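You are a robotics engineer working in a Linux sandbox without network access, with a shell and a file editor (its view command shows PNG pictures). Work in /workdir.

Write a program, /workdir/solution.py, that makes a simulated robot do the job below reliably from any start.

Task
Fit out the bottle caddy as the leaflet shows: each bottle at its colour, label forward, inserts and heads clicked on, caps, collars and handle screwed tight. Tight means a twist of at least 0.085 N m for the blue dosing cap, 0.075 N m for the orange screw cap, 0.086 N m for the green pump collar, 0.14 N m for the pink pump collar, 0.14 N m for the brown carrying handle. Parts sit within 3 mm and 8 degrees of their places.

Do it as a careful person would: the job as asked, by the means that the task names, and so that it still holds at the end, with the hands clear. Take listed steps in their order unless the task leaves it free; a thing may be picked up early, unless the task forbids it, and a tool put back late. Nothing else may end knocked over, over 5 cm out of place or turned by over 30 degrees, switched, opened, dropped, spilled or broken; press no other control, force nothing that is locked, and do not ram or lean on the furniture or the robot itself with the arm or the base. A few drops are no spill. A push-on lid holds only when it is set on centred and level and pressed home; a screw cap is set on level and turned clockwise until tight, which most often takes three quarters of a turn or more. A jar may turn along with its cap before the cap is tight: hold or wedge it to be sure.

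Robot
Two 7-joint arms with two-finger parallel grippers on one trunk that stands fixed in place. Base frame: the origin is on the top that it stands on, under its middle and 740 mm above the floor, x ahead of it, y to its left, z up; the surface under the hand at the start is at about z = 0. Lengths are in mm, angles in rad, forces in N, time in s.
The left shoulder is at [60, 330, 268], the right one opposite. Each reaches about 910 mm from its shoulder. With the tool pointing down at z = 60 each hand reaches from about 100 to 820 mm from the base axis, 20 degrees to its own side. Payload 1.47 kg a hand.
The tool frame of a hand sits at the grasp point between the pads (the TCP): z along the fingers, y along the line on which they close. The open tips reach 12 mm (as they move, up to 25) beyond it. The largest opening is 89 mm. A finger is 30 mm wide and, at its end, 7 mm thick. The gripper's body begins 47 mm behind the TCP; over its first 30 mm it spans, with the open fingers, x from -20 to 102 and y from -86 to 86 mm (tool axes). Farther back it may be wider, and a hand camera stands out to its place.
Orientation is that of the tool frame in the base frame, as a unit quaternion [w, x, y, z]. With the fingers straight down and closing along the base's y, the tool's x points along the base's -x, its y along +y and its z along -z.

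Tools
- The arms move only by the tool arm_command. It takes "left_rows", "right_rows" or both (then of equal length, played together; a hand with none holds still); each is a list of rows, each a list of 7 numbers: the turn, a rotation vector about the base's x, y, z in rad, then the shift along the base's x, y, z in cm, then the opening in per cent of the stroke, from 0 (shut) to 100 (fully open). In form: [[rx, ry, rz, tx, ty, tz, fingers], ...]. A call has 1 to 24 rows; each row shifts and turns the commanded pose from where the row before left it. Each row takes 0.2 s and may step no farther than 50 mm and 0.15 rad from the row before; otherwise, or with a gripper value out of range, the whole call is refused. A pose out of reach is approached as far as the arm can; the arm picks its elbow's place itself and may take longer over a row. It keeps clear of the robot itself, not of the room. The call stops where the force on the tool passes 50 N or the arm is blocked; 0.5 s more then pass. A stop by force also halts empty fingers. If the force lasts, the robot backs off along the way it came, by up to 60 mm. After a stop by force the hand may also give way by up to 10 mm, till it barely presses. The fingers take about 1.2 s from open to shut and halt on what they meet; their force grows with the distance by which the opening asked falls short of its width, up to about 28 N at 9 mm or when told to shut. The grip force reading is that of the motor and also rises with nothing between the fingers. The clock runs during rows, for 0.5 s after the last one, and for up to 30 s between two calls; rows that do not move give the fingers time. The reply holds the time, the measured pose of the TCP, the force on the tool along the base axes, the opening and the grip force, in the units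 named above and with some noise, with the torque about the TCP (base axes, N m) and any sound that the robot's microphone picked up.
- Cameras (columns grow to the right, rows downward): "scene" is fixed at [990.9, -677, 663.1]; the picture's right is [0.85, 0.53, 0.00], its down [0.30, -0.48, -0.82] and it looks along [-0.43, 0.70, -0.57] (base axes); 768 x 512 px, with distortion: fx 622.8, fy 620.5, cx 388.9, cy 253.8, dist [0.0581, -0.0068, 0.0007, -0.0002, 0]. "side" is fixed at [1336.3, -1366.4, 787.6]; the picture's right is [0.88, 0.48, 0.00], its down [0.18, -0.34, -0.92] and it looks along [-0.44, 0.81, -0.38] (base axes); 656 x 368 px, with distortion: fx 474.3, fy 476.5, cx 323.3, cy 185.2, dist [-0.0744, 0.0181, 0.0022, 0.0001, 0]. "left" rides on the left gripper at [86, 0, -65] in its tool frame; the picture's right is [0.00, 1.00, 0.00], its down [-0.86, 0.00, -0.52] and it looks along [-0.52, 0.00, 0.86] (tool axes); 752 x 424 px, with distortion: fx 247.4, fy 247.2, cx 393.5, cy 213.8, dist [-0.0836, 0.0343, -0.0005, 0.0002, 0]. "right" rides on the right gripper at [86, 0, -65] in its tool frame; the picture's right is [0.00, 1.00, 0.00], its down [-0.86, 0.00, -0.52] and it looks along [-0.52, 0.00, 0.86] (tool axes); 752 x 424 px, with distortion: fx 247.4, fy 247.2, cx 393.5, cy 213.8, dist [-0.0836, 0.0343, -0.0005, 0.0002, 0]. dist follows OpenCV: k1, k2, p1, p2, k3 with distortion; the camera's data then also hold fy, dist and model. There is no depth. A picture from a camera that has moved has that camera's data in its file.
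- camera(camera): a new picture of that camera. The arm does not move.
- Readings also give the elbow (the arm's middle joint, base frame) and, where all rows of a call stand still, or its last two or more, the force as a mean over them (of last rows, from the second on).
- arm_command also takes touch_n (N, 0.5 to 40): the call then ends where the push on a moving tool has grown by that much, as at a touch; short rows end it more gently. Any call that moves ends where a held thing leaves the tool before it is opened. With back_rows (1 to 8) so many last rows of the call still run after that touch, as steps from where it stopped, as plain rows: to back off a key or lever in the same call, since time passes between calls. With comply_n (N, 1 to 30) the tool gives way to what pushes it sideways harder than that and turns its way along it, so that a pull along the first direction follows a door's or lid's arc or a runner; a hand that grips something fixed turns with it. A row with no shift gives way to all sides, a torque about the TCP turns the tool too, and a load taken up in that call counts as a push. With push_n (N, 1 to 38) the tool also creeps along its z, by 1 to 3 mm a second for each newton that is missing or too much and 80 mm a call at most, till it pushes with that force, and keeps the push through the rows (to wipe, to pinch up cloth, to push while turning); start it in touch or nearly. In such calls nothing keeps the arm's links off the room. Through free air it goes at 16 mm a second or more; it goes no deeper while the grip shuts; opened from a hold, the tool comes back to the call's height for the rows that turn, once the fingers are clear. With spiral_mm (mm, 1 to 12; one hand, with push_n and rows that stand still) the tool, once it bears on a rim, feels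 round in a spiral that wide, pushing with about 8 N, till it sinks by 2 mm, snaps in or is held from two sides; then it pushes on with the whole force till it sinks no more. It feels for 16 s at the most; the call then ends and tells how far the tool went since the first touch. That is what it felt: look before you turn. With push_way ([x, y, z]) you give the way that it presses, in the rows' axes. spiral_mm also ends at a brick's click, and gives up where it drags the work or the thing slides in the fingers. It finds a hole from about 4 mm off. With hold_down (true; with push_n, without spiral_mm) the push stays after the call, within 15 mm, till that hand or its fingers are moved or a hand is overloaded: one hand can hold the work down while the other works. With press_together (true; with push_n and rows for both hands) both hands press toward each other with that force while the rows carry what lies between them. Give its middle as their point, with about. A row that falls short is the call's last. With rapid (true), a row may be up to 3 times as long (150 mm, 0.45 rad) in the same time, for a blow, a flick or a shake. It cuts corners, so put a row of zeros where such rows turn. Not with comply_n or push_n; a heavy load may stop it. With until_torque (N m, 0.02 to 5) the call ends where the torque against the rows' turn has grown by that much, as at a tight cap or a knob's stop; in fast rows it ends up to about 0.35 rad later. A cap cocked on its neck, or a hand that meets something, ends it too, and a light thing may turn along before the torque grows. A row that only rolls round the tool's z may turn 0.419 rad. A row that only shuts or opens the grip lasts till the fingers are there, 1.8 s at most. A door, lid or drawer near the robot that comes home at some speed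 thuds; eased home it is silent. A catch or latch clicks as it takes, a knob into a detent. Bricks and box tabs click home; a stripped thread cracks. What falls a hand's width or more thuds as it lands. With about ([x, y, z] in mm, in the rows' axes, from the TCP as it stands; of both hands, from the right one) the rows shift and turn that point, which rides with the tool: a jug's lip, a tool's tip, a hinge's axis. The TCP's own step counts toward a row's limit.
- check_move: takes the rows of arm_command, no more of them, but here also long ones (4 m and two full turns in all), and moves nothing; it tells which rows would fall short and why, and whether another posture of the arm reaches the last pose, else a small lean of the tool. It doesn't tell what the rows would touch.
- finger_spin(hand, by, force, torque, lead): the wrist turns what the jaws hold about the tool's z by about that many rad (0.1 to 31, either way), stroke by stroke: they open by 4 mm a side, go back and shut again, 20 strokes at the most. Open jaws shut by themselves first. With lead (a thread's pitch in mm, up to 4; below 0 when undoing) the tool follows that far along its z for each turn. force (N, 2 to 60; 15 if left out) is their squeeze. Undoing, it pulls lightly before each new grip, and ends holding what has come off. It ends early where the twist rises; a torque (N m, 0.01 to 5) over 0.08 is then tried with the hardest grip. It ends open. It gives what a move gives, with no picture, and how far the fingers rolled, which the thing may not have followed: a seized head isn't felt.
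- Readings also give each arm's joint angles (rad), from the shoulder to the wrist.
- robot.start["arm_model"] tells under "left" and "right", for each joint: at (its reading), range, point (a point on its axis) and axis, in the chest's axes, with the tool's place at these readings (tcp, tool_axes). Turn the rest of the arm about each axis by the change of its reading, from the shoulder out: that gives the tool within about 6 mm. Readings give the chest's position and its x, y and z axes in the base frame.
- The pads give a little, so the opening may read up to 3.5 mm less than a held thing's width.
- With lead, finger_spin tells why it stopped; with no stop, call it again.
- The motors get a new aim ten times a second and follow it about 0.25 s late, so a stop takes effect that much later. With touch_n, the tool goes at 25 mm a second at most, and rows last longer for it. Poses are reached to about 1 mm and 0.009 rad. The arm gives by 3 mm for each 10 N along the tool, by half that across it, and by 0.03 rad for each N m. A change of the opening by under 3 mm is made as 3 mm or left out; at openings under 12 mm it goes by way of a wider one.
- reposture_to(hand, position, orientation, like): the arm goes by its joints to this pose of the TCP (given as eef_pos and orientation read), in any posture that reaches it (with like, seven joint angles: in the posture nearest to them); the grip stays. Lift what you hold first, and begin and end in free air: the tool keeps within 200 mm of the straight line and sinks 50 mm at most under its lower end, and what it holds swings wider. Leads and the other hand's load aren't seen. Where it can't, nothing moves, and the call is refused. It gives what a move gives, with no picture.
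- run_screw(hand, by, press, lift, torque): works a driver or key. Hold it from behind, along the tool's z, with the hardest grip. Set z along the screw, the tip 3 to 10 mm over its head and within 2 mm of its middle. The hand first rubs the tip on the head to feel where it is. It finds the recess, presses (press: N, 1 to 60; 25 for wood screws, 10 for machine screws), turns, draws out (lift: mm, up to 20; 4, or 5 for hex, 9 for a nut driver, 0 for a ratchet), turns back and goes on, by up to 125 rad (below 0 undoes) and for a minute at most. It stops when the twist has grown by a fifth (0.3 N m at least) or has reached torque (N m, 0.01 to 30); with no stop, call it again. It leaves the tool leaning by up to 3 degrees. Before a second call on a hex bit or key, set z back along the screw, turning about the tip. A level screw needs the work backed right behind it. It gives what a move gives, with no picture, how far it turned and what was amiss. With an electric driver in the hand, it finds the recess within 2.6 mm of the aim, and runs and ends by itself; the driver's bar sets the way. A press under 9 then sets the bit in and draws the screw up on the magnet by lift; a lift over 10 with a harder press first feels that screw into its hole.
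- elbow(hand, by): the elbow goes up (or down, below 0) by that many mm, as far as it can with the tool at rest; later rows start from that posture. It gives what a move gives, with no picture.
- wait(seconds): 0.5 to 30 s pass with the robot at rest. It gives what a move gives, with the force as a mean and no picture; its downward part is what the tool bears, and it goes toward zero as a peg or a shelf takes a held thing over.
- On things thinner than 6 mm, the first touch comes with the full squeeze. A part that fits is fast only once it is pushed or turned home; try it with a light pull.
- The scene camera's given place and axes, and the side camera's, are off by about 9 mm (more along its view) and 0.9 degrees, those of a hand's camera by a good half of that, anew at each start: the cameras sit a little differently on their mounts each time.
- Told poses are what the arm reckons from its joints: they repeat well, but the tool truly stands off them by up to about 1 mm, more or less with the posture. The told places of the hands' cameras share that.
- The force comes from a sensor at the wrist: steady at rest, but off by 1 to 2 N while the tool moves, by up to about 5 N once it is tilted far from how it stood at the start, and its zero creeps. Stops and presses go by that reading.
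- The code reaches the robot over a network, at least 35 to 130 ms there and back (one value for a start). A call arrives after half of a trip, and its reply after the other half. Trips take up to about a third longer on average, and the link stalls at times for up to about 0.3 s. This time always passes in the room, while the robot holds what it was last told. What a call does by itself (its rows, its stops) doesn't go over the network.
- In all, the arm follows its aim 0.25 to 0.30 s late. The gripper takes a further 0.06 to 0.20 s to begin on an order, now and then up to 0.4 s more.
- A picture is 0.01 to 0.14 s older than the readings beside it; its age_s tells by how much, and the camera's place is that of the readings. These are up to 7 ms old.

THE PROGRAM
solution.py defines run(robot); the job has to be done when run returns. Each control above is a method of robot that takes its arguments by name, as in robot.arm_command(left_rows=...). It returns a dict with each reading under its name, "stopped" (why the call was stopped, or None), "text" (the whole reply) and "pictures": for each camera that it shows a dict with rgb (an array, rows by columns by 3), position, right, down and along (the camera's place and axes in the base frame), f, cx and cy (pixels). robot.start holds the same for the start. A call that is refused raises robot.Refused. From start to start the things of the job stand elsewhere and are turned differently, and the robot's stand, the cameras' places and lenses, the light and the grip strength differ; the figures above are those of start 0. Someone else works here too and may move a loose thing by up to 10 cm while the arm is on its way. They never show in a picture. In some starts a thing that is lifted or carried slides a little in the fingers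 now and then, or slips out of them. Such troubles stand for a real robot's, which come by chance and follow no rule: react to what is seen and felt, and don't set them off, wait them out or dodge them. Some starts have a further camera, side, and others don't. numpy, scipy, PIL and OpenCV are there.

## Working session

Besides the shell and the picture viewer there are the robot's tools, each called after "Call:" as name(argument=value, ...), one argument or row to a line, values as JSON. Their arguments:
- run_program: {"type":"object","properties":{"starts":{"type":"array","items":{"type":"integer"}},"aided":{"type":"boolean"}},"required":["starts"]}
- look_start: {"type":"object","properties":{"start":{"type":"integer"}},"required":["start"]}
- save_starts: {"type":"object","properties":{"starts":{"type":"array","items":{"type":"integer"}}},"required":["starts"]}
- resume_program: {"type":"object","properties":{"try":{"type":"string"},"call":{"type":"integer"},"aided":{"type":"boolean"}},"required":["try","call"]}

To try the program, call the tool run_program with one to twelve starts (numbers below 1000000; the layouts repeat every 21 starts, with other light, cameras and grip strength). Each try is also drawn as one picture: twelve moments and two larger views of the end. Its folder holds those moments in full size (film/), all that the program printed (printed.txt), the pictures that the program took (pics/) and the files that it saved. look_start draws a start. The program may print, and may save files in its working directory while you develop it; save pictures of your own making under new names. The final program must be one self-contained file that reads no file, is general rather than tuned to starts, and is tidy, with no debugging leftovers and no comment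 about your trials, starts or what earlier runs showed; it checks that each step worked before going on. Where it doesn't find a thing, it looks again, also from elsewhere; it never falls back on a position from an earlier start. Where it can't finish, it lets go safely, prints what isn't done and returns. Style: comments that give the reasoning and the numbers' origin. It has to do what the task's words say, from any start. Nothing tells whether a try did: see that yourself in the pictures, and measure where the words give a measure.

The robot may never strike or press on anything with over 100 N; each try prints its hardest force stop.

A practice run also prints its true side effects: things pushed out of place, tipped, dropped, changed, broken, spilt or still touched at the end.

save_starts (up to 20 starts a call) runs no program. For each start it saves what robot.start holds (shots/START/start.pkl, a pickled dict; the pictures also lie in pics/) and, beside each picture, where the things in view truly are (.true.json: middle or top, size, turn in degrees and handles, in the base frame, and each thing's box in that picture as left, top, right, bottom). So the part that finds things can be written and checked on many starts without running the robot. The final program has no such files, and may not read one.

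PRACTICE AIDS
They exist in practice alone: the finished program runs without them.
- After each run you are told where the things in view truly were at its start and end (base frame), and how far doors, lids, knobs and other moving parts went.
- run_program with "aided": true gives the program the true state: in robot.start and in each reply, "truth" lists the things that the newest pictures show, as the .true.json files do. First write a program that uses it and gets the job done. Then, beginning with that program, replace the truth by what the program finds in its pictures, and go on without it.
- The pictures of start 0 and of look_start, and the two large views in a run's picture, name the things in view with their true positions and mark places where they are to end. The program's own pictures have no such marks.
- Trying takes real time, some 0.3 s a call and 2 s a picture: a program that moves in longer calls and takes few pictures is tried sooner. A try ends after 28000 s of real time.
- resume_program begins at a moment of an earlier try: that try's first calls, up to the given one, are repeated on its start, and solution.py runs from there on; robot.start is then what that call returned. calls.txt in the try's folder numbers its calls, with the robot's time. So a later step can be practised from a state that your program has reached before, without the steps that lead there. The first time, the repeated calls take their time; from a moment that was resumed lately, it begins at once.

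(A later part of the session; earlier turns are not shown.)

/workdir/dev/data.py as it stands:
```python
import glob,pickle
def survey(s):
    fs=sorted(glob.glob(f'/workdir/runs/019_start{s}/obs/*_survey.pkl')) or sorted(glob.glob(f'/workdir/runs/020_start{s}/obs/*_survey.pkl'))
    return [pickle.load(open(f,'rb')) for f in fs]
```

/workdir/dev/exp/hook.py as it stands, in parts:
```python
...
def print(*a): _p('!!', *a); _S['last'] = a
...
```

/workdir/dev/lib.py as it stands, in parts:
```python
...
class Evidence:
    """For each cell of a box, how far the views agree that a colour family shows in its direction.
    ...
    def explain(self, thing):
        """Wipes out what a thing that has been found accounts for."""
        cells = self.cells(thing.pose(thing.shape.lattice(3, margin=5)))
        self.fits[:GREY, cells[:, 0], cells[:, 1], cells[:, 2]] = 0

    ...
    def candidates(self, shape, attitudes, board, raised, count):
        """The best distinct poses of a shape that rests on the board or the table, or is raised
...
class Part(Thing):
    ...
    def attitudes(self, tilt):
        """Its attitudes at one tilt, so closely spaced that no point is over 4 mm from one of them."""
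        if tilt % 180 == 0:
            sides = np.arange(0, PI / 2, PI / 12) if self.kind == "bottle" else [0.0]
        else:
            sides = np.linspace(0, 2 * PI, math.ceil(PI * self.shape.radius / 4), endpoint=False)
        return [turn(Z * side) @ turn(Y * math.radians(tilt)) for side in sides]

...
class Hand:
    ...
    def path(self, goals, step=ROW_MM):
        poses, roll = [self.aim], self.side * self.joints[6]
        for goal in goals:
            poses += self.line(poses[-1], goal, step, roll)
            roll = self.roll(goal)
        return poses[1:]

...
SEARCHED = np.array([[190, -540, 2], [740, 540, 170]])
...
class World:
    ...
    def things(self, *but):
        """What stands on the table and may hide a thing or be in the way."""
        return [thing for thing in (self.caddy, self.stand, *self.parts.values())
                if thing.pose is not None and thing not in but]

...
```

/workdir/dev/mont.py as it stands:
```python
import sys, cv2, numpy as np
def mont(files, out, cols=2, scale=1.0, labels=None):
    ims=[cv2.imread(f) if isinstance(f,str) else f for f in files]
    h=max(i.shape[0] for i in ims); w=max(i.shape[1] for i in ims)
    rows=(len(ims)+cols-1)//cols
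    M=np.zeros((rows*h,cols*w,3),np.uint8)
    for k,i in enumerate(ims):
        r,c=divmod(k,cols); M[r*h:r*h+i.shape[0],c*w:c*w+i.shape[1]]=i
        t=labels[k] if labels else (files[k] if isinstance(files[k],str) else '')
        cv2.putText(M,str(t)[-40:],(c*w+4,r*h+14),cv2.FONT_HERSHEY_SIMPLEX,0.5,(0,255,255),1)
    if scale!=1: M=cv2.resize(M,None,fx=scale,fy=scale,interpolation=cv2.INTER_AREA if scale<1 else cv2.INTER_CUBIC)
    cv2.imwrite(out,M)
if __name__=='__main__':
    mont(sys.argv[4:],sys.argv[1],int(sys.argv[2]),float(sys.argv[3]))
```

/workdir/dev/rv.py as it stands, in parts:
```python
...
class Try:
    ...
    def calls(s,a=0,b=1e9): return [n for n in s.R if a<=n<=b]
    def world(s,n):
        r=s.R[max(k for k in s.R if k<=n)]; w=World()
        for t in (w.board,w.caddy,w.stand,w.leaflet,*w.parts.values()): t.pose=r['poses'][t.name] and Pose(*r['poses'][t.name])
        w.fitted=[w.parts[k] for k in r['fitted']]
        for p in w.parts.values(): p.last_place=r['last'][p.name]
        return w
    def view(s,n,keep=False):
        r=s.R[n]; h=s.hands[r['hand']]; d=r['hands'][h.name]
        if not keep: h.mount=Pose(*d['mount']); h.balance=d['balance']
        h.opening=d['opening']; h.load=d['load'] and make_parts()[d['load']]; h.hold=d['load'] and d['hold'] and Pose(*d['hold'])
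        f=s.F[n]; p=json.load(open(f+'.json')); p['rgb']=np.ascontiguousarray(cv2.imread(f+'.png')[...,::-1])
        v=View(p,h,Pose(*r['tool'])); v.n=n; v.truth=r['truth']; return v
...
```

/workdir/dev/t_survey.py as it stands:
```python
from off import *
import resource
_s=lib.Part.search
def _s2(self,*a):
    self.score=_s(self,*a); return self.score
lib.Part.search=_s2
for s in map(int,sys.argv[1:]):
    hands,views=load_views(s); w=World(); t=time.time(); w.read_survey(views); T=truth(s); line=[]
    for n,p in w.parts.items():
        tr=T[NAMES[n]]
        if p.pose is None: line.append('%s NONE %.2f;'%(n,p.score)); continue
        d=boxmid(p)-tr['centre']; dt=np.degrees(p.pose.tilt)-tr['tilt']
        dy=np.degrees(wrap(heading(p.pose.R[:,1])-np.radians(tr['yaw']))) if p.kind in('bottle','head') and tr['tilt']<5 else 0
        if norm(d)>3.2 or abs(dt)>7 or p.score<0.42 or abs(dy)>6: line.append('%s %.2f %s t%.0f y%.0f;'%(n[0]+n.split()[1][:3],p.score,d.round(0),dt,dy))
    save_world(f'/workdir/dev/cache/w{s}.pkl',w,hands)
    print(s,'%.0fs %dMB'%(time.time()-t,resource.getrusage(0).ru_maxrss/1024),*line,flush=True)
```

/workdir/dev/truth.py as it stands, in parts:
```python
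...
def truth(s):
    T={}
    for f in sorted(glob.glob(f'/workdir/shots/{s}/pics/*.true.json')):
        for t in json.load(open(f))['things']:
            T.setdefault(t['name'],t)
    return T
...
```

```bash
cd /workdir; cat dev/src/20_vision.py; cat dev/rv.py; cat dev/show.py
```

```text
# ---------------------------------------------------------------------------------------------
# Seeing
# ---------------------------------------------------------------------------------------------

# Hue (degrees, with half width) and the saturation at which each colour family sets in.
HUES = {BLUE: (215, 25, 0.12), GREEN: (128, 26, 0.14), PINK: (333, 32, 0.08), WARM: (28, 20, 0.2)}
FOUND = 0.3    # agreement from which a fit counts; right fits give 0.4 to 0.8, empty places under 0.2


def families(colours):
    """For white-balanced colours, how well (0 to 1) each fits each family, along a new last axis."""
    hsv = cv2.cvtColor(np.ascontiguousarray(colours, np.float32).reshape(-1, 1, 3), cv2.COLOR_RGB2HSV)
    hue, saturation, value = np.moveaxis(hsv.reshape(colours.shape), -1, 0)
    fits = [smoothstep(-np.abs((hue - middle + 180) % 360 - 180), -width - 4, -width + 4)
            * smoothstep(saturation, least, least + 0.1) for middle, width, least in HUES.values()]
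    plain = smoothstep(-saturation, -0.35, -0.2)
    return np.stack(fits + [plain * smoothstep(value, 0.25, 0.4), plain, np.ones_like(hue)], axis=-1)


class View:
    """A hand camera's picture, with the tool's pose when it was taken."""

    def __init__(self, picture, hand, tool):
        self.hand, self.tool, self.rgb = hand, tool, picture["rgb"]
        self.focal = np.array([picture["f"], picture["fy"]])
        self.centre = np.array([picture["cx"], picture["cy"]])
        self.lens = picture["dist"]
        self.gripper = Thing("gripper", gripper_shape(round(hand.opening)), tool)
        self.load = hand.hold and Thing("load", hand.load.shape, tool @ hand.hold)

    @property
    def pose(self):
        return self.tool @ self.hand.mount

    def project(self, points):
        """Pixels of the points, and whether each lies within the picture."""
        x, y, z = np.moveaxis(self.pose.inverse()(points), -1, 0)
        ahead = z > 0.45 * np.hypot(x, y)      # farther out the lens model folds back
        x, y = x / np.where(ahead, z, 1e3), y / np.where(ahead, z, 1e3)
        k1, k2, p1, p2, k3 = self.lens
        r2 = x * x + y * y
        radial = 1 + r2 * (k1 + r2 * (k2 + r2 * k3))
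        pixels = np.stack([x * radial + 2 * p1 * x * y + p2 * (r2 + 2 * x * x),
                           y * radial + 2 * p2 * x * y + p1 * (r2 + 2 * y * y)], axis=-1) * self.focal + self.centre
        size = np.array(self.rgb.shape[1::-1])
        return pixels, ahead & (pixels > 2).all(axis=-1) & (pixels < size - 3).all(axis=-1)

    def colours(self, pixels):
        channels = [ndimage.map_coordinates(self.rgb[..., k], [pixels[..., 1], pixels[..., 0]],
                                            np.float32, 1, "nearest") for k in range(3)]
        return self.balanced(np.stack(channels, axis=-1))

    def balanced(self, rgb):
        """White-balanced colours; all channels end at one ceiling, so that glare stays white."""
        return np.minimum(rgb * (self.hand.balance / 255).astype(np.float32), np.float32(self.hand.balance.min()))

    def families(self):
        """Each pixel's fit to the families, for searching: labels and glare (up to 90 pixels square) count
        as the colour around them, white means lighter than its surroundings, and grey the board's dark grey."""
        fits = families(self.balanced(self.rgb))
        for colour in HUES:
            gaps = ndimage.label(fits[..., colour] < 0.5)[0]
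            fits[..., colour][(gaps > 0) & (np.bincount(gaps.ravel()) < 90 ** 2)[gaps]] = 1
        value = self.rgb.min(axis=2)
        fits[..., WHITE] *= smoothstep(value / (cv2.medianBlur(value, 61) + 1.0), 1.08, 1.3)
        fits[..., GREY] *= 1 - value / np.percentile(value, 80)
        fits[..., PRINT] = smoothstep(
            cv2.morphologyEx(cv2.blur(value, (3, 3)), cv2.MORPH_GRADIENT, np.ones((5, 5))), 8, 20)
        return fits

    def unhidden(self):
        """Which pixels the gripper leaves free."""
        mask = np.ones(self.rgb.shape[:2], np.uint8)
        for piece in self.gripper.shape.pieces:
            pixels, seen = self.project(self.tool(piece.edges[:, :3]))
            if seen.any():
                cv2.fillConvexPoly(mask, cv2.convexHull(pixels[seen].astype(np.int32)), 0)
        return cv2.erode(mask, np.ones((9, 9), np.uint8))

    def cast(self, points, things):
        """Depth and colour of what is met first on the way to each point: thing, gripper or load."""
        eye = self.pose.p
        rays = (points - eye) / np.linalg.norm(points - eye, axis=1, keepdims=True)
        depth, colour = np.full(len(points), np.inf), np.full(len(points), -1)
        for thing in {self.gripper, self.load, *things} - {None}:
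            reach, shade = thing.shape.cast(thing.pose.inverse()(eye), rays @ thing.pose.R)
            depth, colour = np.minimum(depth, reach), np.where(reach < depth, shade, colour)
        return depth, colour

    def profiles(self, points, along, across, reach):
        """Colours across edges, every half pixel; with the offsets in pixels and the pixels per mm."""
        pixels = self.project(points)[0]
        normal = (self.project(points + 0.1 * along)[0] - pixels) @ [[0, 1], [-1, 0]]
        normal /= np.linalg.norm(normal, axis=1, keepdims=True) + 1e-12
        scale = ((self.project(points + 0.1 * across)[0] - pixels) * normal).sum(axis=1) * 10
        normal, scale = normal * np.sign(scale)[:, None], np.abs(scale)
        steps = 2 * int(np.clip(reach * np.median(scale), 2, 25)) + 4
        offsets = np.arange(-steps, steps + 1) / 2
        return self.colours(pixels[:, None] + offsets[:, None] * normal[:, None]), offsets[4:-4], scale


def best_edges(colours, gate, offsets, spread):
    """For each profile the offset of the best edge, near ones preferred, and its clarity (0 to 1).
    The lens blurs light, not the stored values, so edges are placed with the gamma undone."""
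    step, rise = (np.linalg.norm(values[:, 6:-2] - values[:, 2:-6], axis=2) for values in (colours, colours ** 2.2))
    step /= 0.5 + np.linalg.norm(colours[:, 4:-4], axis=2)
    peaks = np.zeros(rise.shape)
    peaks[:, 1:-1] = gate[:, 1:-1] * (rise[:, 1:-1] >= rise[:, :-2]) * (rise[:, 1:-1] > rise[:, 2:])
    merit = peaks * np.sqrt(step) * np.exp(-0.5 * (offsets / spread[:, None]) ** 2)
    rows, best = np.arange(len(rise)), np.clip(merit.argmax(axis=1), 1, len(offsets) - 2)
    before, peak, after = (rise[rows, best + k] for k in (-1, 0, 1))
    fine = np.clip(0.25 * (after - before) / np.maximum(2 * peak - before - after, 1e-6), -0.25, 0.25)
    return offsets[best] + fine, peaks[rows, best] * smoothstep(step[rows, best], 0.03, 0.12)


class Edges:
    """A thing's edges as one view should show them, and how far off (mm) the picture has them."""

    def __init__(self, view, thing, others, reach):
        pose, table = thing.pose, thing.shape.edges
        sight = table[:, :3] - pose.inverse()(view.pose.p)
        faces = table[:, 6:9], table[:, 9:12]
        front = [(normal * sight).sum(axis=1) < 0 for normal in faces]
        outline = front[0] != front[1]
        keep = outline | (front[0] & ((faces[0] * faces[1]).sum(axis=1) < 0.5))    # or a sharp crease
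        keep[keep] = view.project(pose(table[keep, :3]))[1]
        table, sight, outline = table[keep], sight[keep], outline[keep]
        across = np.cross(table[:, 3:6], sight)
        seen_length = table[:, 12] * np.linalg.norm(across, axis=1) / np.linalg.norm(sight, axis=1)
        across /= np.linalg.norm(across, axis=1, keepdims=True) + 1e-12
        across *= np.where((across * (table[:, 6:9] + table[:, 9:12])).sum(axis=1) < 0, -1, 1)[:, None]
        points, across, colour = pose(table[:, :3]), across @ pose.R.T, table[:, 13].astype(int)
        # An edge counts where nothing hides it and its inner side shows its own colour.
        depth, shade = (values.reshape(3, -1) for values in view.cast(
            np.vstack([points + gap * across for gap in (0.2, -0.3, 1.2)]), [thing, *others]))
        distance = np.linalg.norm(sight, axis=1)
        keep = (depth[0] > distance - 1.2) & (shade[1] == colour) & (depth[2] > distance - 8)
        self.points, self.across, self.local = points[keep], across[keep], table[keep]
        self.points += self.across * self.local[:, 14:]
        self.offset = self.clarity = self.weight = self.error = np.zeros(0)
        if not keep.any():
            return
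        colour, outline, beyond = colour[keep], outline[keep], shade[2, keep]
        colours, offsets, scale = view.profiles(self.points, self.local[:, 3:6] @ pose.R.T, self.across, reach)
        own = np.take_along_axis(families(colours), colour[:, None, None], axis=2)[..., 0]
        # Inside an edge the colour must be the piece's own. Outside it should be another, unless the
        # thing goes on there; an opening must be darker than its rim.
        distinct = outline & (beyond != colour) & (colour != HOLE)
        gate = own[:, :-8] * np.where((distinct & (colour < WHITE))[:, None], 1 - 0.85 * own[:, 8:], 1.0)
        gate *= np.where((colour == HOLE)[:, None], (colours[:, 6:-2] - colours[:, 2:-6]).sum(axis=2) > 0, 1.0)
        found, self.clarity = best_edges(colours, gate, offsets, np.maximum(0.7 * reach * scale, 1.2))
        self.offset = found / scale
        self.error = np.hypot(0.35 / scale, 0.15)     # a third of a pixel, and the model's own error
        self.weight = seen_length[keep] * np.where(distinct | (colour == HOLE), 1.0, 0.25)

    def weights(self, reach):
        """Least-squares weights. Neighbours share their errors, so 25 mm of edge count as one
        measurement and a whole view as 12 at most; offsets beyond the reach are outliers."""
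        share = self.weight * self.clarity / max(25.0, self.weight.sum() / 12)
        return share / self.error ** 2 / (1 + (self.offset / np.maximum(0.6 * reach, 1.5 * self.error)) ** 2) ** 2


def slopes(points, across, about):
    """How a shift and a turn about a point move edge points across their edges."""
    return np.hstack([across, np.cross(points - about, across)])


def fit(thing, views, others, leeway, reaches=(8, 6, 4, 3, 2, 1.5, 1), axes=np.eye(3), pivot=None):
    """Moves the thing so that its edges meet those in the views. leeway is how far it may be off:
    three shifts and three turns along the given axes, about a pivot in it (else its middle).
    Returns its agreement with the views."""
    frame = np.kron(np.eye(2), axes)
    prior = frame @ np.diag(1 / np.square(leeway)) @ frame.T
    start, pivot = thing.pose, thing.shape.middle if pivot is None else pivot
    for reach in reaches:
        moved = np.r_[thing.pose(pivot) - start(pivot), rotvec(thing.pose.R @ start.R.T)]
        matrix, pull = prior.copy(), -prior @ moved
        for view in views:
            edges = Edges(view, thing, others, reach)
            J = slopes(edges.points, edges.across, thing.pose(pivot))
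            weighted = J.T * edges.weights(reach)
            matrix, pull = matrix + weighted @ J, pull + weighted @ edges.offset
        change = np.linalg.solve(matrix, pull)
        thing.pose = thing.pose.turned(change[3:], thing.pose(pivot)).shifted(change[:3])
    return agreement(thing, views, others)


def tally(thing, views, others):
    """How much of the thing's edges the pictures show within about a millimetre, and how much
    they should show; the sharper a view, the more it counts."""
    found = expected = 0.0
    for view in views:
        edges = Edges(view, thing, others, 1.5)
        weight = edges.weight / edges.error
        found += (weight * edges.clarity * np.exp(-0.5 * edges.offset ** 2 / (0.5 + edges.error ** 2))).sum()
        expected += weight.sum()
    return found, expected


def agreement(thing, views, others):
    """The share of the thing's visible edges that are found. For a thing that is hardly in view
    it stays at FOUND: that is neither proof nor disproof."""
    found, expected = tally(thing, views, others)
    return (found + 16 * FOUND) / (expected + 16)


def support(thing, views, others):
    """Like agreement, but it grows with each edge that the thing's pose accounts for."""
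    found, expected = tally(thing, views, others)
    return found - FOUND * expected
"""replay helpers: views and states of a try"""
from off import *
import json
def records(run):
    f=open(f'/workdir/runs/{run}/obs.pkl','rb'); out=[]
    try:
        while True: out.append(pickle.load(f))
    except (EOFError,pickle.UnpicklingError): return out
class Try:
    def __init__(s,run): s.run=run; s.R={r['n']:r for r in records(run) if r['kind']=='view'}; s.hands={n:FakeHand(n) for n in('left','right')}; s.F=dict(zip(s.R,sorted((f[:-4] for f in glob.glob(f'/workdir/runs/{run}/pics/*.png') if '/000_' not in f),key=lambda f:int(f.split('/')[-1].split('_')[0]))[-len(s.R):]))
    def calls(s,a=0,b=1e9): return [n for n in s.R if a<=n<=b]
    def world(s,n):
        r=s.R[max(k for k in s.R if k<=n)]; w=World()
        for t in (w.board,w.caddy,w.stand,w.leaflet,*w.parts.values()): t.pose=r['poses'][t.name] and Pose(*r['poses'][t.name])
        w.fitted=[w.parts[k] for k in r['fitted']]
        for p in w.parts.values(): p.last_place=r['last'][p.name]
        return w
    def view(s,n,keep=False):
        r=s.R[n]; h=s.hands[r['hand']]; d=r['hands'][h.name]
        if not keep: h.mount=Pose(*d['mount']); h.balance=d['balance']
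        h.opening=d['opening']; h.load=d['load'] and make_parts()[d['load']]; h.hold=d['load'] and d['hold'] and Pose(*d['hold'])
        f=s.F[n]; p=json.load(open(f+'.json')); p['rgb']=np.ascontiguousarray(cv2.imread(f+'.png')[...,::-1])
        v=View(p,h,Pose(*r['tool'])); v.n=n; v.truth=r['truth']; return v
    def views(s,a,b): return [s.view(n) for n in s.calls(a,b)]
def err(part,v,pose=None):
    t=v.truth.get(NAMES.get(part.name,'wooden bottle caddy')); pose=pose or part.pose
    return 'err%s t%.1f/%.0f y%.1f/%.0f'%(pose((part.shape.low+part.shape.high)/2)-t['centre'],np.degrees(pose.tilt),t['tilt'],np.degrees(heading(pose.R[:,1])),t['yaw']) if t else '-'
def sheet(ims,cols=5,path='/tmp/a.png'):
    ims=list(ims); ims+=[ims[0]*0]*(-len(ims)%cols); cv2.imwrite(path,np.vstack([np.hstack(ims[i:i+cols]) for i in range(0,len(ims),cols)]))
from rv import *
import sys
T=Try(sys.argv[1]); name=sys.argv[2]; ims=[]
ns=T.calls(int(sys.argv[3]),int(sys.argv[4]))
for n in ns:
    v=T.view(n); w=T.world(n); p=w.parts[name]
    th=v.load if v.load and v.hand.load.name==name else p
    if th.pose is None: th.pose=next((T.world(m).parts[name].pose for m in sorted(T.R,key=lambda m:abs(m-n)) if T.R[m]['poses'][name]),None)
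    im=around(v,th,[],int(sys.argv[5]) if len(sys.argv)>5 else 300,1.4); cv2.putText(im,str(n),(3,14),0,.5,(255,255,0),1); ims.append(im)
sheet(ims,4)
```

```bash
cd /workdir/dev; cat full.py; cat off.py; python - <<'E'
from rv import *
T=Try('039_start120')
print(T.calls(0,70)); print(T.calls(719,735))
v=T.view(T.calls(719,735)[0])
for k,t in v.truth.items(): print(k,t)
E
```

```text
from rv import *
import sys
ims=[]
for a in sys.argv[2:]:
    run,n=a.split(':'); T=Try(run); n=min(T.R,key=lambda m:abs(m-int(n))); v=T.view(n); im=draw(v,[],None,1,gain=float(sys.argv[1]))[:,76:676].copy(); cv2.putText(im,str(n),(3,14),0,.5,(255,255,0),1); ims.append(im)
sheet(ims,2)
"""offline helpers: views from saved pictures"""
import sys; sys.path.insert(0,'/workdir/dev')
import subprocess
from lib import *
import lib, pickle, glob, time
from data import survey
from truth import truth
from mont import mont
np.set_printoptions(precision=2,suppress=True,linewidth=200)
class FakeHand:
    def __init__(s,name): s.name=name; s.mount=NOMINAL_MOUNT; s.balance=np.ones(3); s.opening=88.7; s.load=s.hold=None; s.side=1 if name=='left' else -1
def mkview(p,hands):
    h=hands[p['cam']]; h.opening=float(p['st'][h.name+'_opening'])
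    axes=np.column_stack([p['right'],p['down'],p['along']])
    tool=Pose(turn(rotvec(axes)),p['position'])@NOMINAL_MOUNT.inverse()
    return View(p,h,tool)
def load_views(s):
    hands={n:FakeHand(n) for n in('left','right')}
    return hands,[mkview(p,hands) for p in survey(s)]
def draw(view,things,box=None,s=4,reach=1.5,gain=1.0):
    im=np.clip(view.rgb*view.hand.balance*gain,0,255).astype(np.uint8)[...,::-1]
    if box is None: box=(0,0,752,424)
    l,t,r,b=box; pad=400
    im=cv2.copyMakeBorder(im,pad,pad,pad,pad,cv2.BORDER_CONSTANT)[t+pad:b+pad,l+pad:r+pad]
    im=cv2.resize(im,None,fx=s,fy=s,interpolation=cv2.INTER_CUBIC)
    for th in things:
        e=Edges(view,th,[o for o in things if o is not th],reach)
        if not len(e.points): continue
        d=e.local[:,3:6]@th.pose.R.T*e.local[:,12:13]*0.3
        A=(view.project(e.points-d)[0]-[l,t]+.5)*s; B=(view.project(e.points+d)[0]-[l,t]+.5)*s
        for a,b_,c,o in zip(A,B,e.clarity,e.offset):
            col=(0,255,255) if c>0.4 and abs(o)<1 else (0,0,255)
            cv2.line(im,tuple((a*16).astype(int)),tuple((b_*16).astype(int)),col,1,cv2.LINE_AA,4)
    return im
def around(view,thing,others=(),size=240,margin=1.25):
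    px,ok=view.project(thing.pose(thing.shape.corners)); c=(px.min(0)+px.max(0))/2; r=int(max(np.ptp(px,axis=0))*margin/2)+3
    r=min(r,300); c=np.clip(c,[-90,-90],[840,510]).astype(int)
    return cv2.resize(draw(view,[thing,*others],(c[0]-r,c[1]-r,c[0]+r,c[1]+r),max(1,round(size/2/r))),(size,size))
def calibrated(s):
    hands,views=load_views(s); m,b,c=pickle.load(open(f'/tmp/cal{s}.pkl','rb'))
    for n,h in hands.items(): h.mount,h.balance=m[n]
    return hands,views,Thing('board',BOARD,b),Thing('caddy',CADDY,c)
NAMES={'blue bottle':'blue bottle','green bottle':'green bottle','orange bottle':'orange bottle','pink bottle':'pink bottle','brown handle':'brown carrying handle','blue cap':'blue dosing cap','orange cap':'orange screw cap','pink collar':'pink pump collar','green collar':'green pump collar','pink pump':'thick foam pump','green pump':'thin spray pump','pink head':'pink foam head','green head':'green spray head','blue insert':'pale blue pour spout','orange insert':'pale orange dropper plug'}
def boxmid(p): return p.pose((p.shape.low+p.shape.high)/2)
def save_world(path,w,hands):
    pickle.dump(({t.name:t.pose for t in (w.board,w.caddy,w.stand,w.leaflet,*w.parts.values())},None,{n:(h.mount,h.balance) for n,h in hands.items()}),open(path,'wb'))
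def world_of(s):
    hands,views=load_views(s); P,cl,m=pickle.load(open(f'/workdir/dev/cache/w{s}.pkl','rb')); w=World()
    for t in (w.board,w.caddy,w.stand,w.leaflet,*w.parts.values()): t.pose=P[t.name]
    for n,h in hands.items(): h.mount,h.balance=m[n]
    return w,hands,views
[10, 13, 16, 21, 24, 27, 30, 33, 40, 43, 46, 51, 54, 57, 60, 63, 69]
[719, 722, 725, 728, 731]
wooden bottle caddy {'name': 'wooden bottle caddy', 'centre': [438.0, 14.0, 33.0], 'size': [310.0, 70.0, 50.0], 'yaw': 79.0, 'tilt': 0, 'foot_top_z': [8.0, 58.0], 'n': 719}
blue bottle {'name': 'blue bottle', 'centre': [416.0, -104.0, 66.0], 'size': [44.0, 44.0, 100.0], 'yaw': 81.0, 'tilt': 0, 'foot_top_z': [16.0, 116.0], 'n': 719}
green bottle {'name': 'green bottle', 'centre': [430.0, -35.0, 66.0], 'size': [44.0, 44.0, 100.0], 'yaw': 79.0, 'tilt': 0, 'foot_top_z': [16.0, 116.0], 'n': 719}
orange bottle {'name': 'orange bottle', 'centre': [448.0, 62.0, 66.0], 'size': [44.0, 44.0, 100.0], 'yaw': 79.0, 'tilt': 0, 'foot_top_z': [16.0, 116.0], 'n': 719}
pink bottle {'name': 'pink bottle', 'centre': [461.0, 131.0, 66.0], 'size': [44.0, 44.0, 100.0], 'yaw': 78.0, 'tilt': 0, 'foot_top_z': [16.0, 116.0], 'n': 719}
thin spray pump {'name': 'thin spray pump', 'centre': [429.0, -35.0, 84.0], 'size': [22.0, 22.0, 110.0], 'yaw': 69.0, 'tilt': 3, 'foot_top_z': [29.0, 140.0], 'n': 719}
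thick foam pump {'name': 'thick foam pump', 'centre': [431.0, 316.0, 26.0], 'size': [34.0, 34.0, 110.0], 'yaw': -47.0, 'tilt': 83, 'foot_top_z': [0.0, 52.0], 'n': 719}
pale blue pour spout {'name': 'pale blue pour spout', 'centre': [416.0, -104.0, 119.0], 'size': [30.0, 30.0, 21.0], 'yaw': 0.0, 'tilt': 0, 'foot_top_z': [108.0, 129.0], 'n': 719}
blue dosing cap {'name': 'blue dosing cap', 'centre': [416.0, -104.0, 119.0], 'size': [37.0, 37.0, 31.0], 'yaw': 20.0, 'tilt': 0, 'foot_top_z': [103.0, 134.0], 'n': 719}
pale orange dropper plug {'name': 'pale orange dropper plug', 'centre': [448.0, 62.0, 117.0], 'size': [25.0, 25.0, 18.0], 'yaw': 81.0, 'tilt': 0, 'foot_top_z': [108.0, 126.0], 'n': 719}
orange screw cap {'name': 'orange screw cap', 'centre': [448.0, 62.0, 117.0], 'size': [32.0, 32.0, 28.0], 'yaw': 37.0, 'tilt': 0, 'foot_top_z': [103.0, 131.0], 'n': 719}
green pump collar {'name': 'green pump collar', 'centre': [637.0, 250.0, 17.0], 'size': [29.0, 29.0, 18.0], 'yaw': 167.0, 'tilt': 0, 'foot_top_z': [8.0, 26.0], 'n': 719}
green spray head {'name': 'green spray head', 'centre': [537.0, 341.0, 17.0], 'size': [16.0, 19.0, 18.0], 'yaw': 85.0, 'tilt': 0, 'foot_top_z': [8.0, 26.0], 'n': 719}
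pink pump collar {'name': 'pink pump collar', 'centre': [511.0, 262.0, 17.0], 'size': [41.0, 41.0, 18.0], 'yaw': -110.0, 'tilt': 0, 'foot_top_z': [8.0, 26.0], 'n': 719}
pink foam head {'name': 'pink foam head', 'centre': [485.0, 327.0, 17.0], 'size': [26.0, 38.0, 18.0], 'yaw': 8.0, 'tilt': 0, 'foot_top_z': [8.0, 26.0], 'n': 719}
brown carrying handle {'name': 'brown carrying handle', 'centre': [639.0, 93.0, 19.0], 'size': [34.0, 34.0, 152.0], 'yaw': 5.0, 'tilt': 84, 'foot_top_z': [-8.0, 46.0], 'n': 719}
```

```bash
cd /workdir/dev; python full.py 1.2 039_start120:722 039_start120:725 039_start120:728 039_start120:731; ls /workdir/runs/039_start120/pics | head -5
```

```text
000_left.json
000_left.png
000_right.json
000_right.png
000_scene.json
```

View /tmp/a.png

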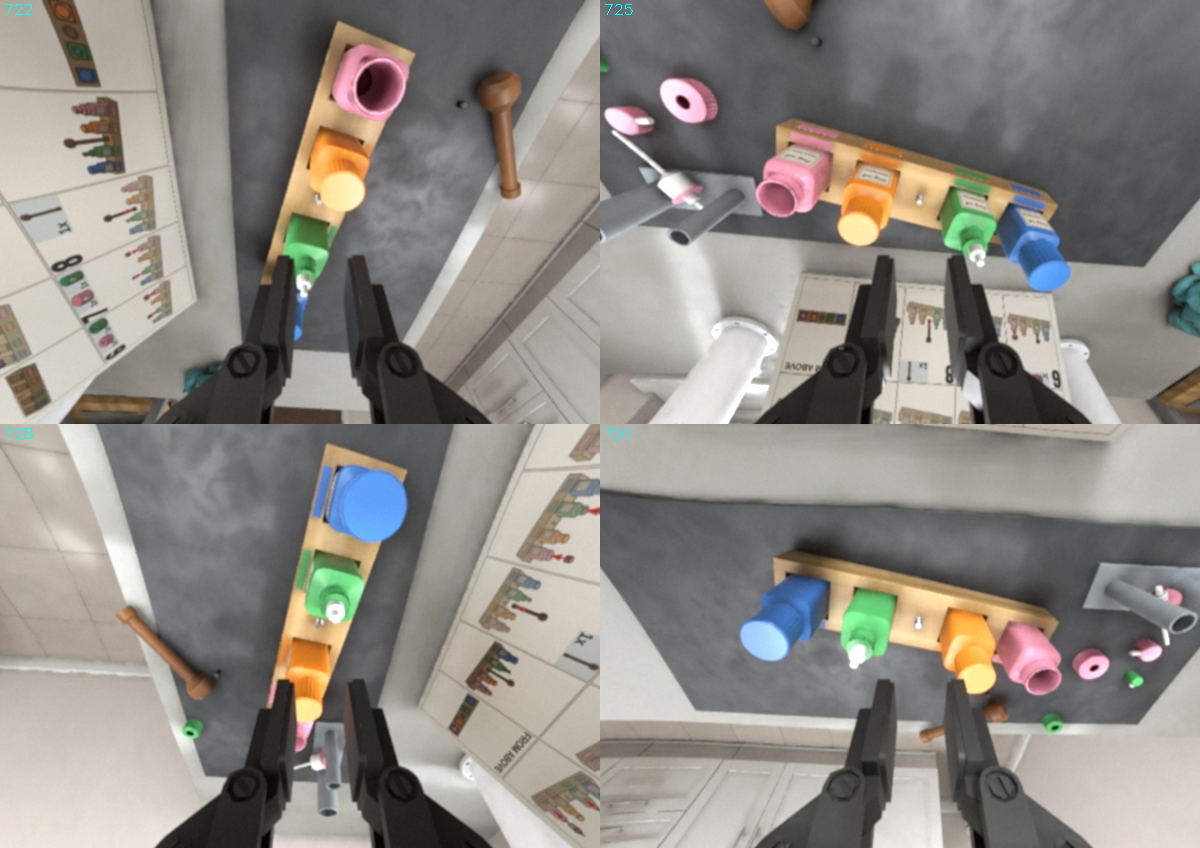

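View /workdir/runs/039_start120/pics/000_scene.png

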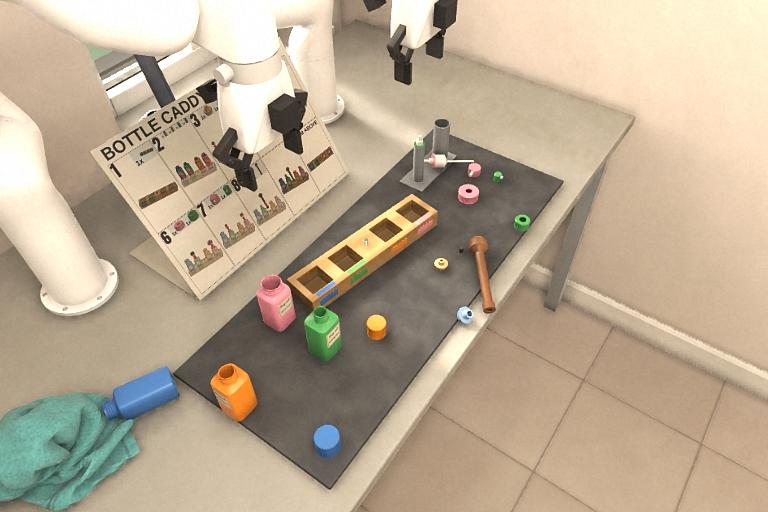

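```bash
cd /workdir/dev; sed -n 1,211p src/10_shapes.py
```

```text
# ---------------------------------------------------------------------------------------------
# Shapes
# ---------------------------------------------------------------------------------------------

# Colour families. WARM is orange, wood and brown alike; HOLE is only darker than its rim.
BLUE, GREEN, PINK, WARM, WHITE, GREY, HOLE = range(7)
PRINT = HOLE    # in searching, where openings play no part, the last place is for printed lines


class Piece:
    """A convex solid of one colour, with points along its edges."""

    def __init__(self, corners, colour):
        hull = ConvexHull(np.array(corners, float))
        self.colour, self.corners = colour, hull.points[hull.vertices]
        self.solid = hull.volume > 0.1 * hull.area
        self.planes = np.unique(hull.equations.round(6), axis=0)
        rows = []
        for face, neighbours in enumerate(hull.neighbors):
            for k, other in enumerate(neighbours):
                normals = hull.equations[[face, other], :3]
                if other > face and norm(normals[0] - normals[1]) > 1e-5:
                    a, b = hull.points[np.delete(hull.simplices[face], k)]
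                    count = math.ceil(norm(b - a) / 6)
                    rows += [[*(a + (b - a) * (i + 0.5) / count), *unit(b - a), *normals.ravel(),
                              norm(b - a) / count, colour, 0] for i in range(count)]
        self.edges = np.array(rows)    # point, direction, both faces' normals, length, colour, known offset

    def distance(self, points):
        return (points @ self.planes[:, :3].T + self.planes[:, 3]).max(axis=1)


class Shape:
    """A union of pieces. A part's origin is the middle of its foot; z runs up, x to its front."""

    def __init__(self, *pieces):
        self.pieces, self.solids = pieces, [piece for piece in pieces if piece.solid]
        self.corners = np.vstack([piece.corners for piece in pieces])
        self.edges = np.vstack([piece.edges for piece in pieces])
        self.points = np.vstack([self.corners, self.edges[:, :3]])
        self.low, self.high = self.corners.min(axis=0), self.corners.max(axis=0)
        self.height = self.high[2]
        self.middle = np.array([0, 0, (self.low[2] + self.high[2]) / 2])
        self.radius = np.linalg.norm(self.corners - self.middle, axis=1).max()

    def with_edges(self, edges):
        """The same solid, but looked for by these edges alone."""
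        shape = copy.copy(self)
        shape.edges = edges
        return shape

    def distance(self, points):
        """About how far the points lie outside; negative inside."""
        return np.min([piece.distance(points) for piece in self.solids], axis=0)

    def lattice(self, step, margin=0.0):
        """Points of a lattice in the shape, or within the margin of it."""
        counts = np.ceil((self.high - self.low + 2 * margin) / step).astype(int)
        points = (np.indices(counts).reshape(3, -1).T - (counts - 1) / 2) * step + (self.low + self.high) / 2
        return points[self.distance(points) < margin]

    def cast(self, eye, rays):
        """How far along each ray the shape is met (inf if never), and its colour there."""
        depth, colour = np.full(len(rays), np.inf), np.full(len(rays), -1)
        near = np.flatnonzero(np.linalg.norm(np.cross(rays, self.middle - eye), axis=1) < self.radius)
        for piece in self.pieces if len(near) else ():
            slope = rays[near] @ piece.planes[:, :3].T
            reach = -(piece.planes[:, :3] @ eye + piece.planes[:, 3]) / np.where(slope == 0, 1e-12, slope)
            enter = np.where(slope < 0, reach, -np.inf).max(axis=1)
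            hit = (enter < np.where(slope >= 0, reach, np.inf).min(axis=1)) & (enter > 0) & (enter < depth[near])
            depth[near[hit]], colour[near[hit]] = enter[hit], piece.colour
        return depth, colour


def ring(diameter, z, side=0.0):
    """A circle; or, given a side, a square of that side with corners rounded to the diameter."""
    angles = (np.arange(24) + 0.5) * PI / 12
    points = np.column_stack([np.cos(angles), np.sin(angles)])
    points = points * diameter / 2 * 1.005 + np.sign(points) * max(0.0, side - diameter) / 2
    return np.column_stack([points, np.full(24, z)])


def lathe(colour, *profile):
    """A piece from its (diameter, height) or (corner diameter, height, side) sections."""
    return Piece(np.vstack([ring(*section) for section in profile]), colour)


def block(colour, xs, ys, zs):
    return Piece(list(itertools.product(xs, ys, zs)), colour)


def patch(colour, outline, facing):
    """A label, tag or opening: a very flat pyramid, so that only its border is an edge."""
    outline = np.array(outline, float) + 0.05 * facing
    return Piece(np.vstack([outline, outline.mean(axis=0) + 0.1 * facing]), colour)


def rectangle(colour, xs, ys, zs, facing):
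    return patch(colour, list(itertools.product(xs, ys, zs)), facing)


def nozzle(diameter, z, start, end):
    return Piece(np.vstack([ring(diameter, x) @ turn(Y * PI / 2).T + z * Z for x in (start, end)]), WHITE)


# The parts' sizes were measured in the hand cameras' pictures and between the fingers.
def bottle_shape(colour, bore):
    return Shape(lathe(colour, (20, 0, 44), (20, 78.5, 44), (20, 84, bore + 3)),
                 lathe(colour, (bore + 4, 84), (bore + 4, 98), (bore + 3, 100)),
                 patch(HOLE, ring(bore, 100), Z),
                 rectangle(GREY, [22.1], (-15.5, 15.5), (36.5, 70.5), X))     # the label, which may be in shade


def insert_shape(colour, bore, height, base, tip, hole):
    return Shape(lathe(colour, (bore - 0.8, 0), (bore - 0.8, 8)),
                 lathe(colour, (bore + 4.5, 8), (bore + 4.5, 10)),
                 lathe(colour, (base, 10), (tip, height)),
                 patch(HOLE, ring(hole, height), Z))


def drum(colour, diameter, height):
    return lathe(colour, (diameter, 0), (diameter - 0.6, height - 0.6))    # the top edge is broken


def cap_shape(colour, diameter, height, *more):
    return Shape(drum(colour, diameter, height), patch(HOLE, ring(diameter - 5.7, 0), -Z), *more)


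def collar_shape(colour, diameter):
    return cap_shape(colour, diameter, 18, patch(HOLE, ring(14, 17.4), Z))


def pump_shape(colour, bore):
    return Shape(lathe(WHITE, (4.5, 0), (4.5, 58)),
                 lathe(WHITE, (7, 58), (bore - 1, 66), (bore - 1, 88)),
                 lathe(colour, (bore + 5, 88), (bore + 5, 90)),
                 lathe(WHITE, (13, 90), (13, 100)),
                 lathe(WHITE, (6, 100), (6, 110)))


def head_shape(colour, diameter, spout):
    return Shape(drum(colour, diameter, 18), patch(HOLE, ring(7.5, 0), -Z),
                 nozzle(6, 12, diameter / 2 - 1, diameter / 2 + spout))


HANDLE = Shape(lathe(WARM, (22, 0), (22, 10), (16, 14)), lathe(WARM, (16, 14), (16, 118)),
               lathe(WARM, (16, 118), (34, 130), (34, 146), (24, 152)))

# The caddy's pockets: colour and place along it. Its origin lies on the board, x toward the tags.
POCKETS = {BLUE: -120.0, GREEN: -50.0, WARM: 50.0, PINK: 120.0}
CADDY_TOP, POCKET_FLOOR, STUD_TOP, NECK_TOP = 36.0, 8.0, 50.0, 108.0
CADDY = Shape(block(WARM, (-35, 35), (-155, 155), (0, CADDY_TOP)),
              lathe(WHITE, (6, CADDY_TOP), (6, STUD_TOP)),
              *[piece for colour, y in POCKETS.items() for piece in (
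                  rectangle(HOLE, (-23, 23), (y - 23, y + 23), [CADDY_TOP], Z),
                  rectangle(colour, (25, 33), (y - 20, y + 20), [CADDY_TOP], Z),
                  rectangle(colour, [35], (y - 20, y + 20), (12, 30), X))])
# The pumps' stand: a plate with a narrow and a wide tube, and where a pump in each has its foot.
STAND_SEATS = {GREEN: (0, -42.5, 8), PINK: (0, 42.5, 8)}
STAND = Shape(block(GREY, (-28, 28), (-70, 70), (0, 4)),
              *[Piece(np.vstack([ring(width, 4), ring(width, 94)]) + flat(STAND_SEATS[colour]), GREY)
                for colour, width in ((GREEN, 21), (PINK, 34))])
# The leaflet is an A3 sheet that leans back at 60 degrees; its origin is the middle of its foot.
LEAFLET = Shape(Piece([(x - 148.5 * up, y, 257 * up + 1)
                       for x in (-2, 0) for y in (-210, 210) for up in (0, 1)], WHITE))
BOARD_TOP = 8.0
BOARD = Shape(block(GREY, (-159.3, 159.3), (-389, 389), (0, BOARD_TOP)))
PEG = Shape(block(GREY, (80, 90), (90, 100), (0, 24)))     # room for the handle's peg, in the board's frame


@functools.cache
def gripper_shape(opening):
    """The gripper in its tool frame at an opening (in whole mm), as the cameras show it."""
    half, tip = opening / 2, tip_reach(opening)
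    elbow_y, elbow_z = np.interp(opening, [0, 44, 89], [49, 67, 86]), np.interp(opening, [0, 44, 89], [-40, -50, -66])
    pieces = [block(GREY, (-20, 30), (-52, 52), (-62, -47)), block(GREY, (-38, 38), (-52, 52), (-150, -62)),
              block(GREY, (-58, -35), (-16, 16), (-118, -78))]
    for side in (-1, 1):
        link = [(half + 5, tip - 40), (half + 15, tip - 39), (elbow_y, elbow_z),
                (elbow_y, elbow_z - 12), (30, -70), (20, -47)]
        pieces += [block(GREY, (-15, 15), (side * half, side * (half + 7)), (tip - 10, tip)),
                   block(GREY, (-15, 15), (side * half, side * (half + 10)), (tip - 41, tip - 9)),
                   Piece([(x, side * y, z) for x in (-19, 19) for y, z in link], GREY)]
    return Shape(*pieces)


@functools.cache
def gripper_points(opening):
    """Points all over the gripper, its camera and the wrist, to judge clearances by."""
    shape = Shape(*gripper_shape(opening).pieces, block(GREY, (66, 114), (-16, 16), (-104, -56)),
                  block(GREY, (30, 70), (-16, 16), (-135, -85)), lathe(GREY, (84, -260), (84, -150)))
    inside = shape.lattice(9)
    return np.vstack([shape.corners, shape.edges[::2, :3], inside[shape.distance(inside) > -9]])


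class Thing:
    """A shape at a pose."""

    def __init__(self, name, shape, pose=None):
        self.name, self.shape, self.pose = name, shape, pose

    @property
    def middle(self):
        return self.pose(self.shape.middle)

    def distance(self, points):
        return self.shape.distance(self.pose.inverse()(points))

    def covers(self, points, margin=0.0):
        """Whether the points lie above or below this flat-lying box, or within a margin of it."""
        return (np.abs(self.pose.inverse()(points)) - self.shape.high)[..., :2].max(axis=-1) < margin
```

```bash
cd /workdir/dev; cat src/60_task.py; cat sv.sh; grep -n "pink pump" ../runs/033_start15/log.txt | head -5 | cut -c1-200
```

```text
# ---------------------------------------------------------------------------------------------
# The job
# ---------------------------------------------------------------------------------------------

STEPS = ("bottle", "insert", "cap", "pump", "collar", "head", "handle")     # the leaflet's order
ATTEMPTS = 8
SURVEY_HEIGHT = 230.0


class Job:
    """One arm works at a time; the other waits at its side of the table."""

    def __init__(self, robot):
        link = Link(robot)
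        self.hands = [Hand(link, "right"), Hand(link, "left")]
        self.world = World()
        self.seatbound = None     # the part last gripped in a way that suits its seat

    def holder(self):
        return next((hand for hand in self.hands if hand.load is not None), None)

    def held(self):
        return [hand.load for hand in self.hands]

    def park(self, hand):
        if not hand.parked:
            hand.travel(hand.parking, self.world.terrain())
            hand.parked = True

    def use(self, hand):
        for other in self.hands:
            if other is not hand:
                self.park(other)
        return hand

    def nearest_hand(self, point):
        return self.use(min(self.hands, key=lambda hand: norm(point - hand.shoulder) - 150 * (not hand.parked)))

    def unfold(self):
        """An arm may start in a posture that is unfit for this table, so it is parked by its joints."""
        for hand in self.hands:
            hand.move(hand.aim.at_height(max(hand.aim.p[2], 280)))
            if not hand.can_follow(hand.parking):
                hand.reposture(hand.parking, next(hand.postures(hand.parking)))
            self.park(hand)

    # Finding

    def survey(self):
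        """Pictures of the whole table, from two stations for each hand."""
        views = []
        for hand in self.hands:
            self.use(hand)
            if hand.load is None:
                hand.grip(STROKE)
            for y in (125, 370):
                views += look_round(hand, self.world.terrain(), np.array([490, hand.side * y, SURVEY_HEIGHT]), 40)
        return views

    def review(self, point):
        """Looks round a place where something may have changed, and then everywhere if a part is lost."""
        world = self.world
        centre = np.array([*np.clip(point[:2], [380, -430], [600, 430]), SURVEY_HEIGHT])
        views = look_round(self.nearest_hand(centre), world.terrain(), centre, 40)
        box = np.clip(centre + [[-220, -220, -1e3], [220, 220, 1e3]], *SEARCHED)
        world.review(views, box, self.held())
        if world.lost(self.held()):
            world.review(views + self.survey(), SEARCHED, self.held())

    def examine(self, part):
        """Looks at a part from four sides, close by, and finds its attitude anew."""
        world, middle = self.world, part.middle
        views = look_round(self.nearest_hand(middle), world.terrain(), middle + 40 * Z, 0)
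        box = middle + np.outer([-1, 1], [1, 1, 1]) * (part.shape.radius + 40)
        world.search([part], Evidence(views, *np.maximum(box, SEARCHED[0])), views)
        if part.pose is None:
            raise Trouble(f"the {part.name} is not where it was")

    # Fitting

    def shift(self, part, tilt):
        """Sets the part on a free spot at that tilt, if there is a way to."""
        plan = plan_setting_down(self.hands, self.world, part, tilt)
        if plan is not None:
            self.seatbound = None
            pick(self.world, part, plan._replace(hand=self.use(plan.hand)))
            set_down(plan.hand, self.world, plan.end)
        return plan is not None

    def free_up(self, part):
        """Stands the part up, or else moves it or the nearest thing in the way to more room.
        What is upside down is laid on its side first."""
        def as_it_is(thing):
            return thing.pose.tilt if 0.7 <= thing.pose.tilt < 2.3 else PI / 2 * (thing.pose.tilt > 2)

        tries = [(part, 0.0)] if part.kind != "pump" and part.pose.tilt < 2.3 else []
        gaps = {other: other.distance(part.pose(part.shape.corners)).min() for other in self.world.loose()}
        tries += [(other, as_it_is(other)) for other in sorted(gaps, key=gaps.get)
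                  if gaps[other] < 60 and (other.kind != "pump" or other.pose.tilt > 0.7)]
        for other, tilt in tries:
            if self.shift(other, tilt):
                return self.examine(other)
        raise Trouble(f"no way was found to grip the {part.name}")

    def install(self, part):
        """Takes the part from wherever it is, or goes on with it in the hand, until it is home."""
        world, hand, entered = self.world, self.holder(), False
        if hand is None:
            if part.pose is None:
                raise Trouble(f"the {part.name} was not found")
            if part.pose.tilt > 0.14 or part.has_front:
                self.examine(part)
            for _ in range(4):
                if plan := plan_fitting(self.hands, world, part):
                    break
                self.free_up(part)
            else:
                raise Trouble(f"the {part.name} did not come to rest where it can be gripped")
            hand, entered, self.seatbound = self.use(plan.hand), world.has_entered(part), part
            pick(world, part, plan)
        if entered:
            straighten(hand)
        else:
            place(self.use(hand), world)
        fasten(hand, world)

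    def put_aside(self, hand):
        """Lowers the load over a free spot until it touches, however it is held, and lets go."""
        terrain, part, hand.hold = self.world.terrain(), hand.load, None
        lowest = hand.aim(gripper_points(round(hand.span)))[:, 2].min()
        tool = hand.aim.shifted(Z * (BOARD_TOP + 2 - lowest) - flat(hand.aim.p))
        end = best_end(self.use(hand), terrain, on_places(tool, free_places(terrain, 20)), hand.span + 10, part.lift)
        if end is None:
            raise Trouble(f"there is no room to set the {part.name} down")
        hand.travel(end, terrain, end)
        hand.move(end.at_height(hand.aim.p[2]))
        hand.feel(end, 3, 2)
        part.last_place, hand.load = hand.pose.p, None
        let_go(hand)

    def release(self):
        """After trouble: notes a lost load, and takes the fingers off what they were working on."""
        for hand in self.hands:
            if hand.load is not None:
                hand.load.last_place = hand.pose.p
                if hand.opening < EMPTY:
                    hand.load = hand.hold = None
            if hand.load is None and hand.asked == 0:
                let_go(hand)

    def recover(self, part, attempt):
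        self.release()
        hand = self.holder()
        if hand is not None and (hand.load is not self.seatbound or hand.hold is None
                                 or (attempt % 2 and part.kind != "pump")):
            self.put_aside(hand)
        places = [other.last_place for other in (*self.world.lost(self.held()), part) if other.last_place is not None]
        self.review(places[0] if places else self.world.caddy.pose.p)

    def do(self, part):
        self.world.confirmed = []
        for attempt in range(ATTEMPTS):
            try:
                if attempt:
                    self.recover(part, attempt - 1)
                return self.install(part)
            except Trouble as trouble:
                print(f"{part.name}: {trouble}")
        raise Trouble(f"the {part.name} could not be fitted")

    def work(self):
        world = self.world
        self.unfold()
        world.read_survey(self.survey())
        for kind in STEPS:
            while todo := [part for part in world.parts.values() if part.kind == kind and part not in world.fitted]:
                # What stands upright goes first, which leaves more room for the rest.
                self.do(min(todo, key=lambda part: PI if part.pose is None else round(part.pose.tilt, 0)))

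    def finish(self):
        """Lets go of what is still held and takes the hands out of the way."""
        for action in (self.release, lambda: self.holder() and self.put_aside(self.holder()),
                       *(functools.partial(self.park, hand) for hand in self.hands)):
            try:
                action()
            except Trouble as trouble:
                print(trouble)
        undone = [name for name, part in self.world.parts.items() if part not in self.world.fitted]
        print(f"Not done: {', '.join(undone)}." if undone else "The caddy is fitted out.")


def run(robot):
    job = Job(robot)
    try:
        job.work()
    except Trouble as trouble:
        print(f"Giving up: {trouble}.")
    finally:
        job.finish()
cd /workdir/dev; (python t_survey.py 0 1 2 3 4 5 6 7 8 9 > /tmp/s1.txt 2>&1 &  python t_survey.py 10 11 12 13 14 15 16 17 19 20 > /tmp/s2.txt 2>&1; wait); cat /tmp/s1.txt /tmp/s2.txt | cut -c1-250
73:<  62 84s search pink pump board 0.66 [471.2 352.5 20.4] t83.6 y-85.7 err[0.9 -0.4 0.5] t84/83 y-47/-46 age0
941:## 737 971s pink pump cpu 107
942:>  737 971s examine pink pump
957:<  751 990s search pink pump board 0.72 [471.8 352.0 19.1] t83.3 y161.4 err[0.0 -0.3 -0.4] t83/83 y-50/-47 age0
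958:<  751 990s best_plan pink pump None
```

```bash
cd /workdir/dev; cat > /tmp/d1.py <<'E'
import sys; sys.path.insert(0,'/workdir/dev')
from rv import *
T=Try('039_start120')
ns=T.calls(0,63)
last=T.view(69)   # calibrated mounts
views=[T.view(n,keep=True) for n in ns]
for n in T.calls(64,200):
    if T.R[n]['hand']!=T.R[69]['hand']: T.view(n); break
w=T.world(69)
part=w.parts['pink pump']
t=last.truth['thick foam pump']; print(t)
ev=Evidence(views,*SEARCHED)
for th in w.things(part): 
    if th.name in ('green pump','pink head','green head','blue insert','orange insert'): continue
    ev.explain(th)
pickle.dump((views,w,ev),open('/tmp/d1.pkl','wb'))
for tilt in (0,80):
    for sc,pose in ev.candidates(part.shape,part.attitudes(tilt),w.board,6,6):
        print(tilt,round(sc,3),pose(part.shape.middle),pose.axis)
print(w.stand.pose.p,w.stand.pose.R)
E
python /tmp/d1.py
```

```text
{'name': 'thick foam pump', 'centre': [430.0, 316.0, 26.0], 'size': [34.0, 34.0, 110.0], 'yaw': -46.0, 'tilt': 83, 'foot_top_z': [1.0, 52.0], 'n': 69}
0 0.25 [ 224. -316.   60.] [0. 0. 1.]
0 0.124 [ 188. -288.   56.] [0. 0. 1.]
0 0.114 [ 224. -288.   60.] [0. 0. 1.]
80 0.295 [486.   305.93  24.84] [0.   0.98 0.17]
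80 0.281 [497.51 307.56  24.84] [-0.41  0.9   0.17]
80 0.264 [472.23 308.8   24.84] [0.53 0.83 0.17]
80 0.263 [486.   350.07  24.84] [-0.   -0.98  0.17]
80 0.251 [476.23 343.2   24.84] [ 0.53 -0.83  0.17]
80 0.244 [501.2  322.23  24.84] [-0.83  0.53  0.17]
[399.94 287.81   8.  ] [[ 1.  0.  0.]
 [-0.  1.  0.]
 [-0. -0.  1.]]
```

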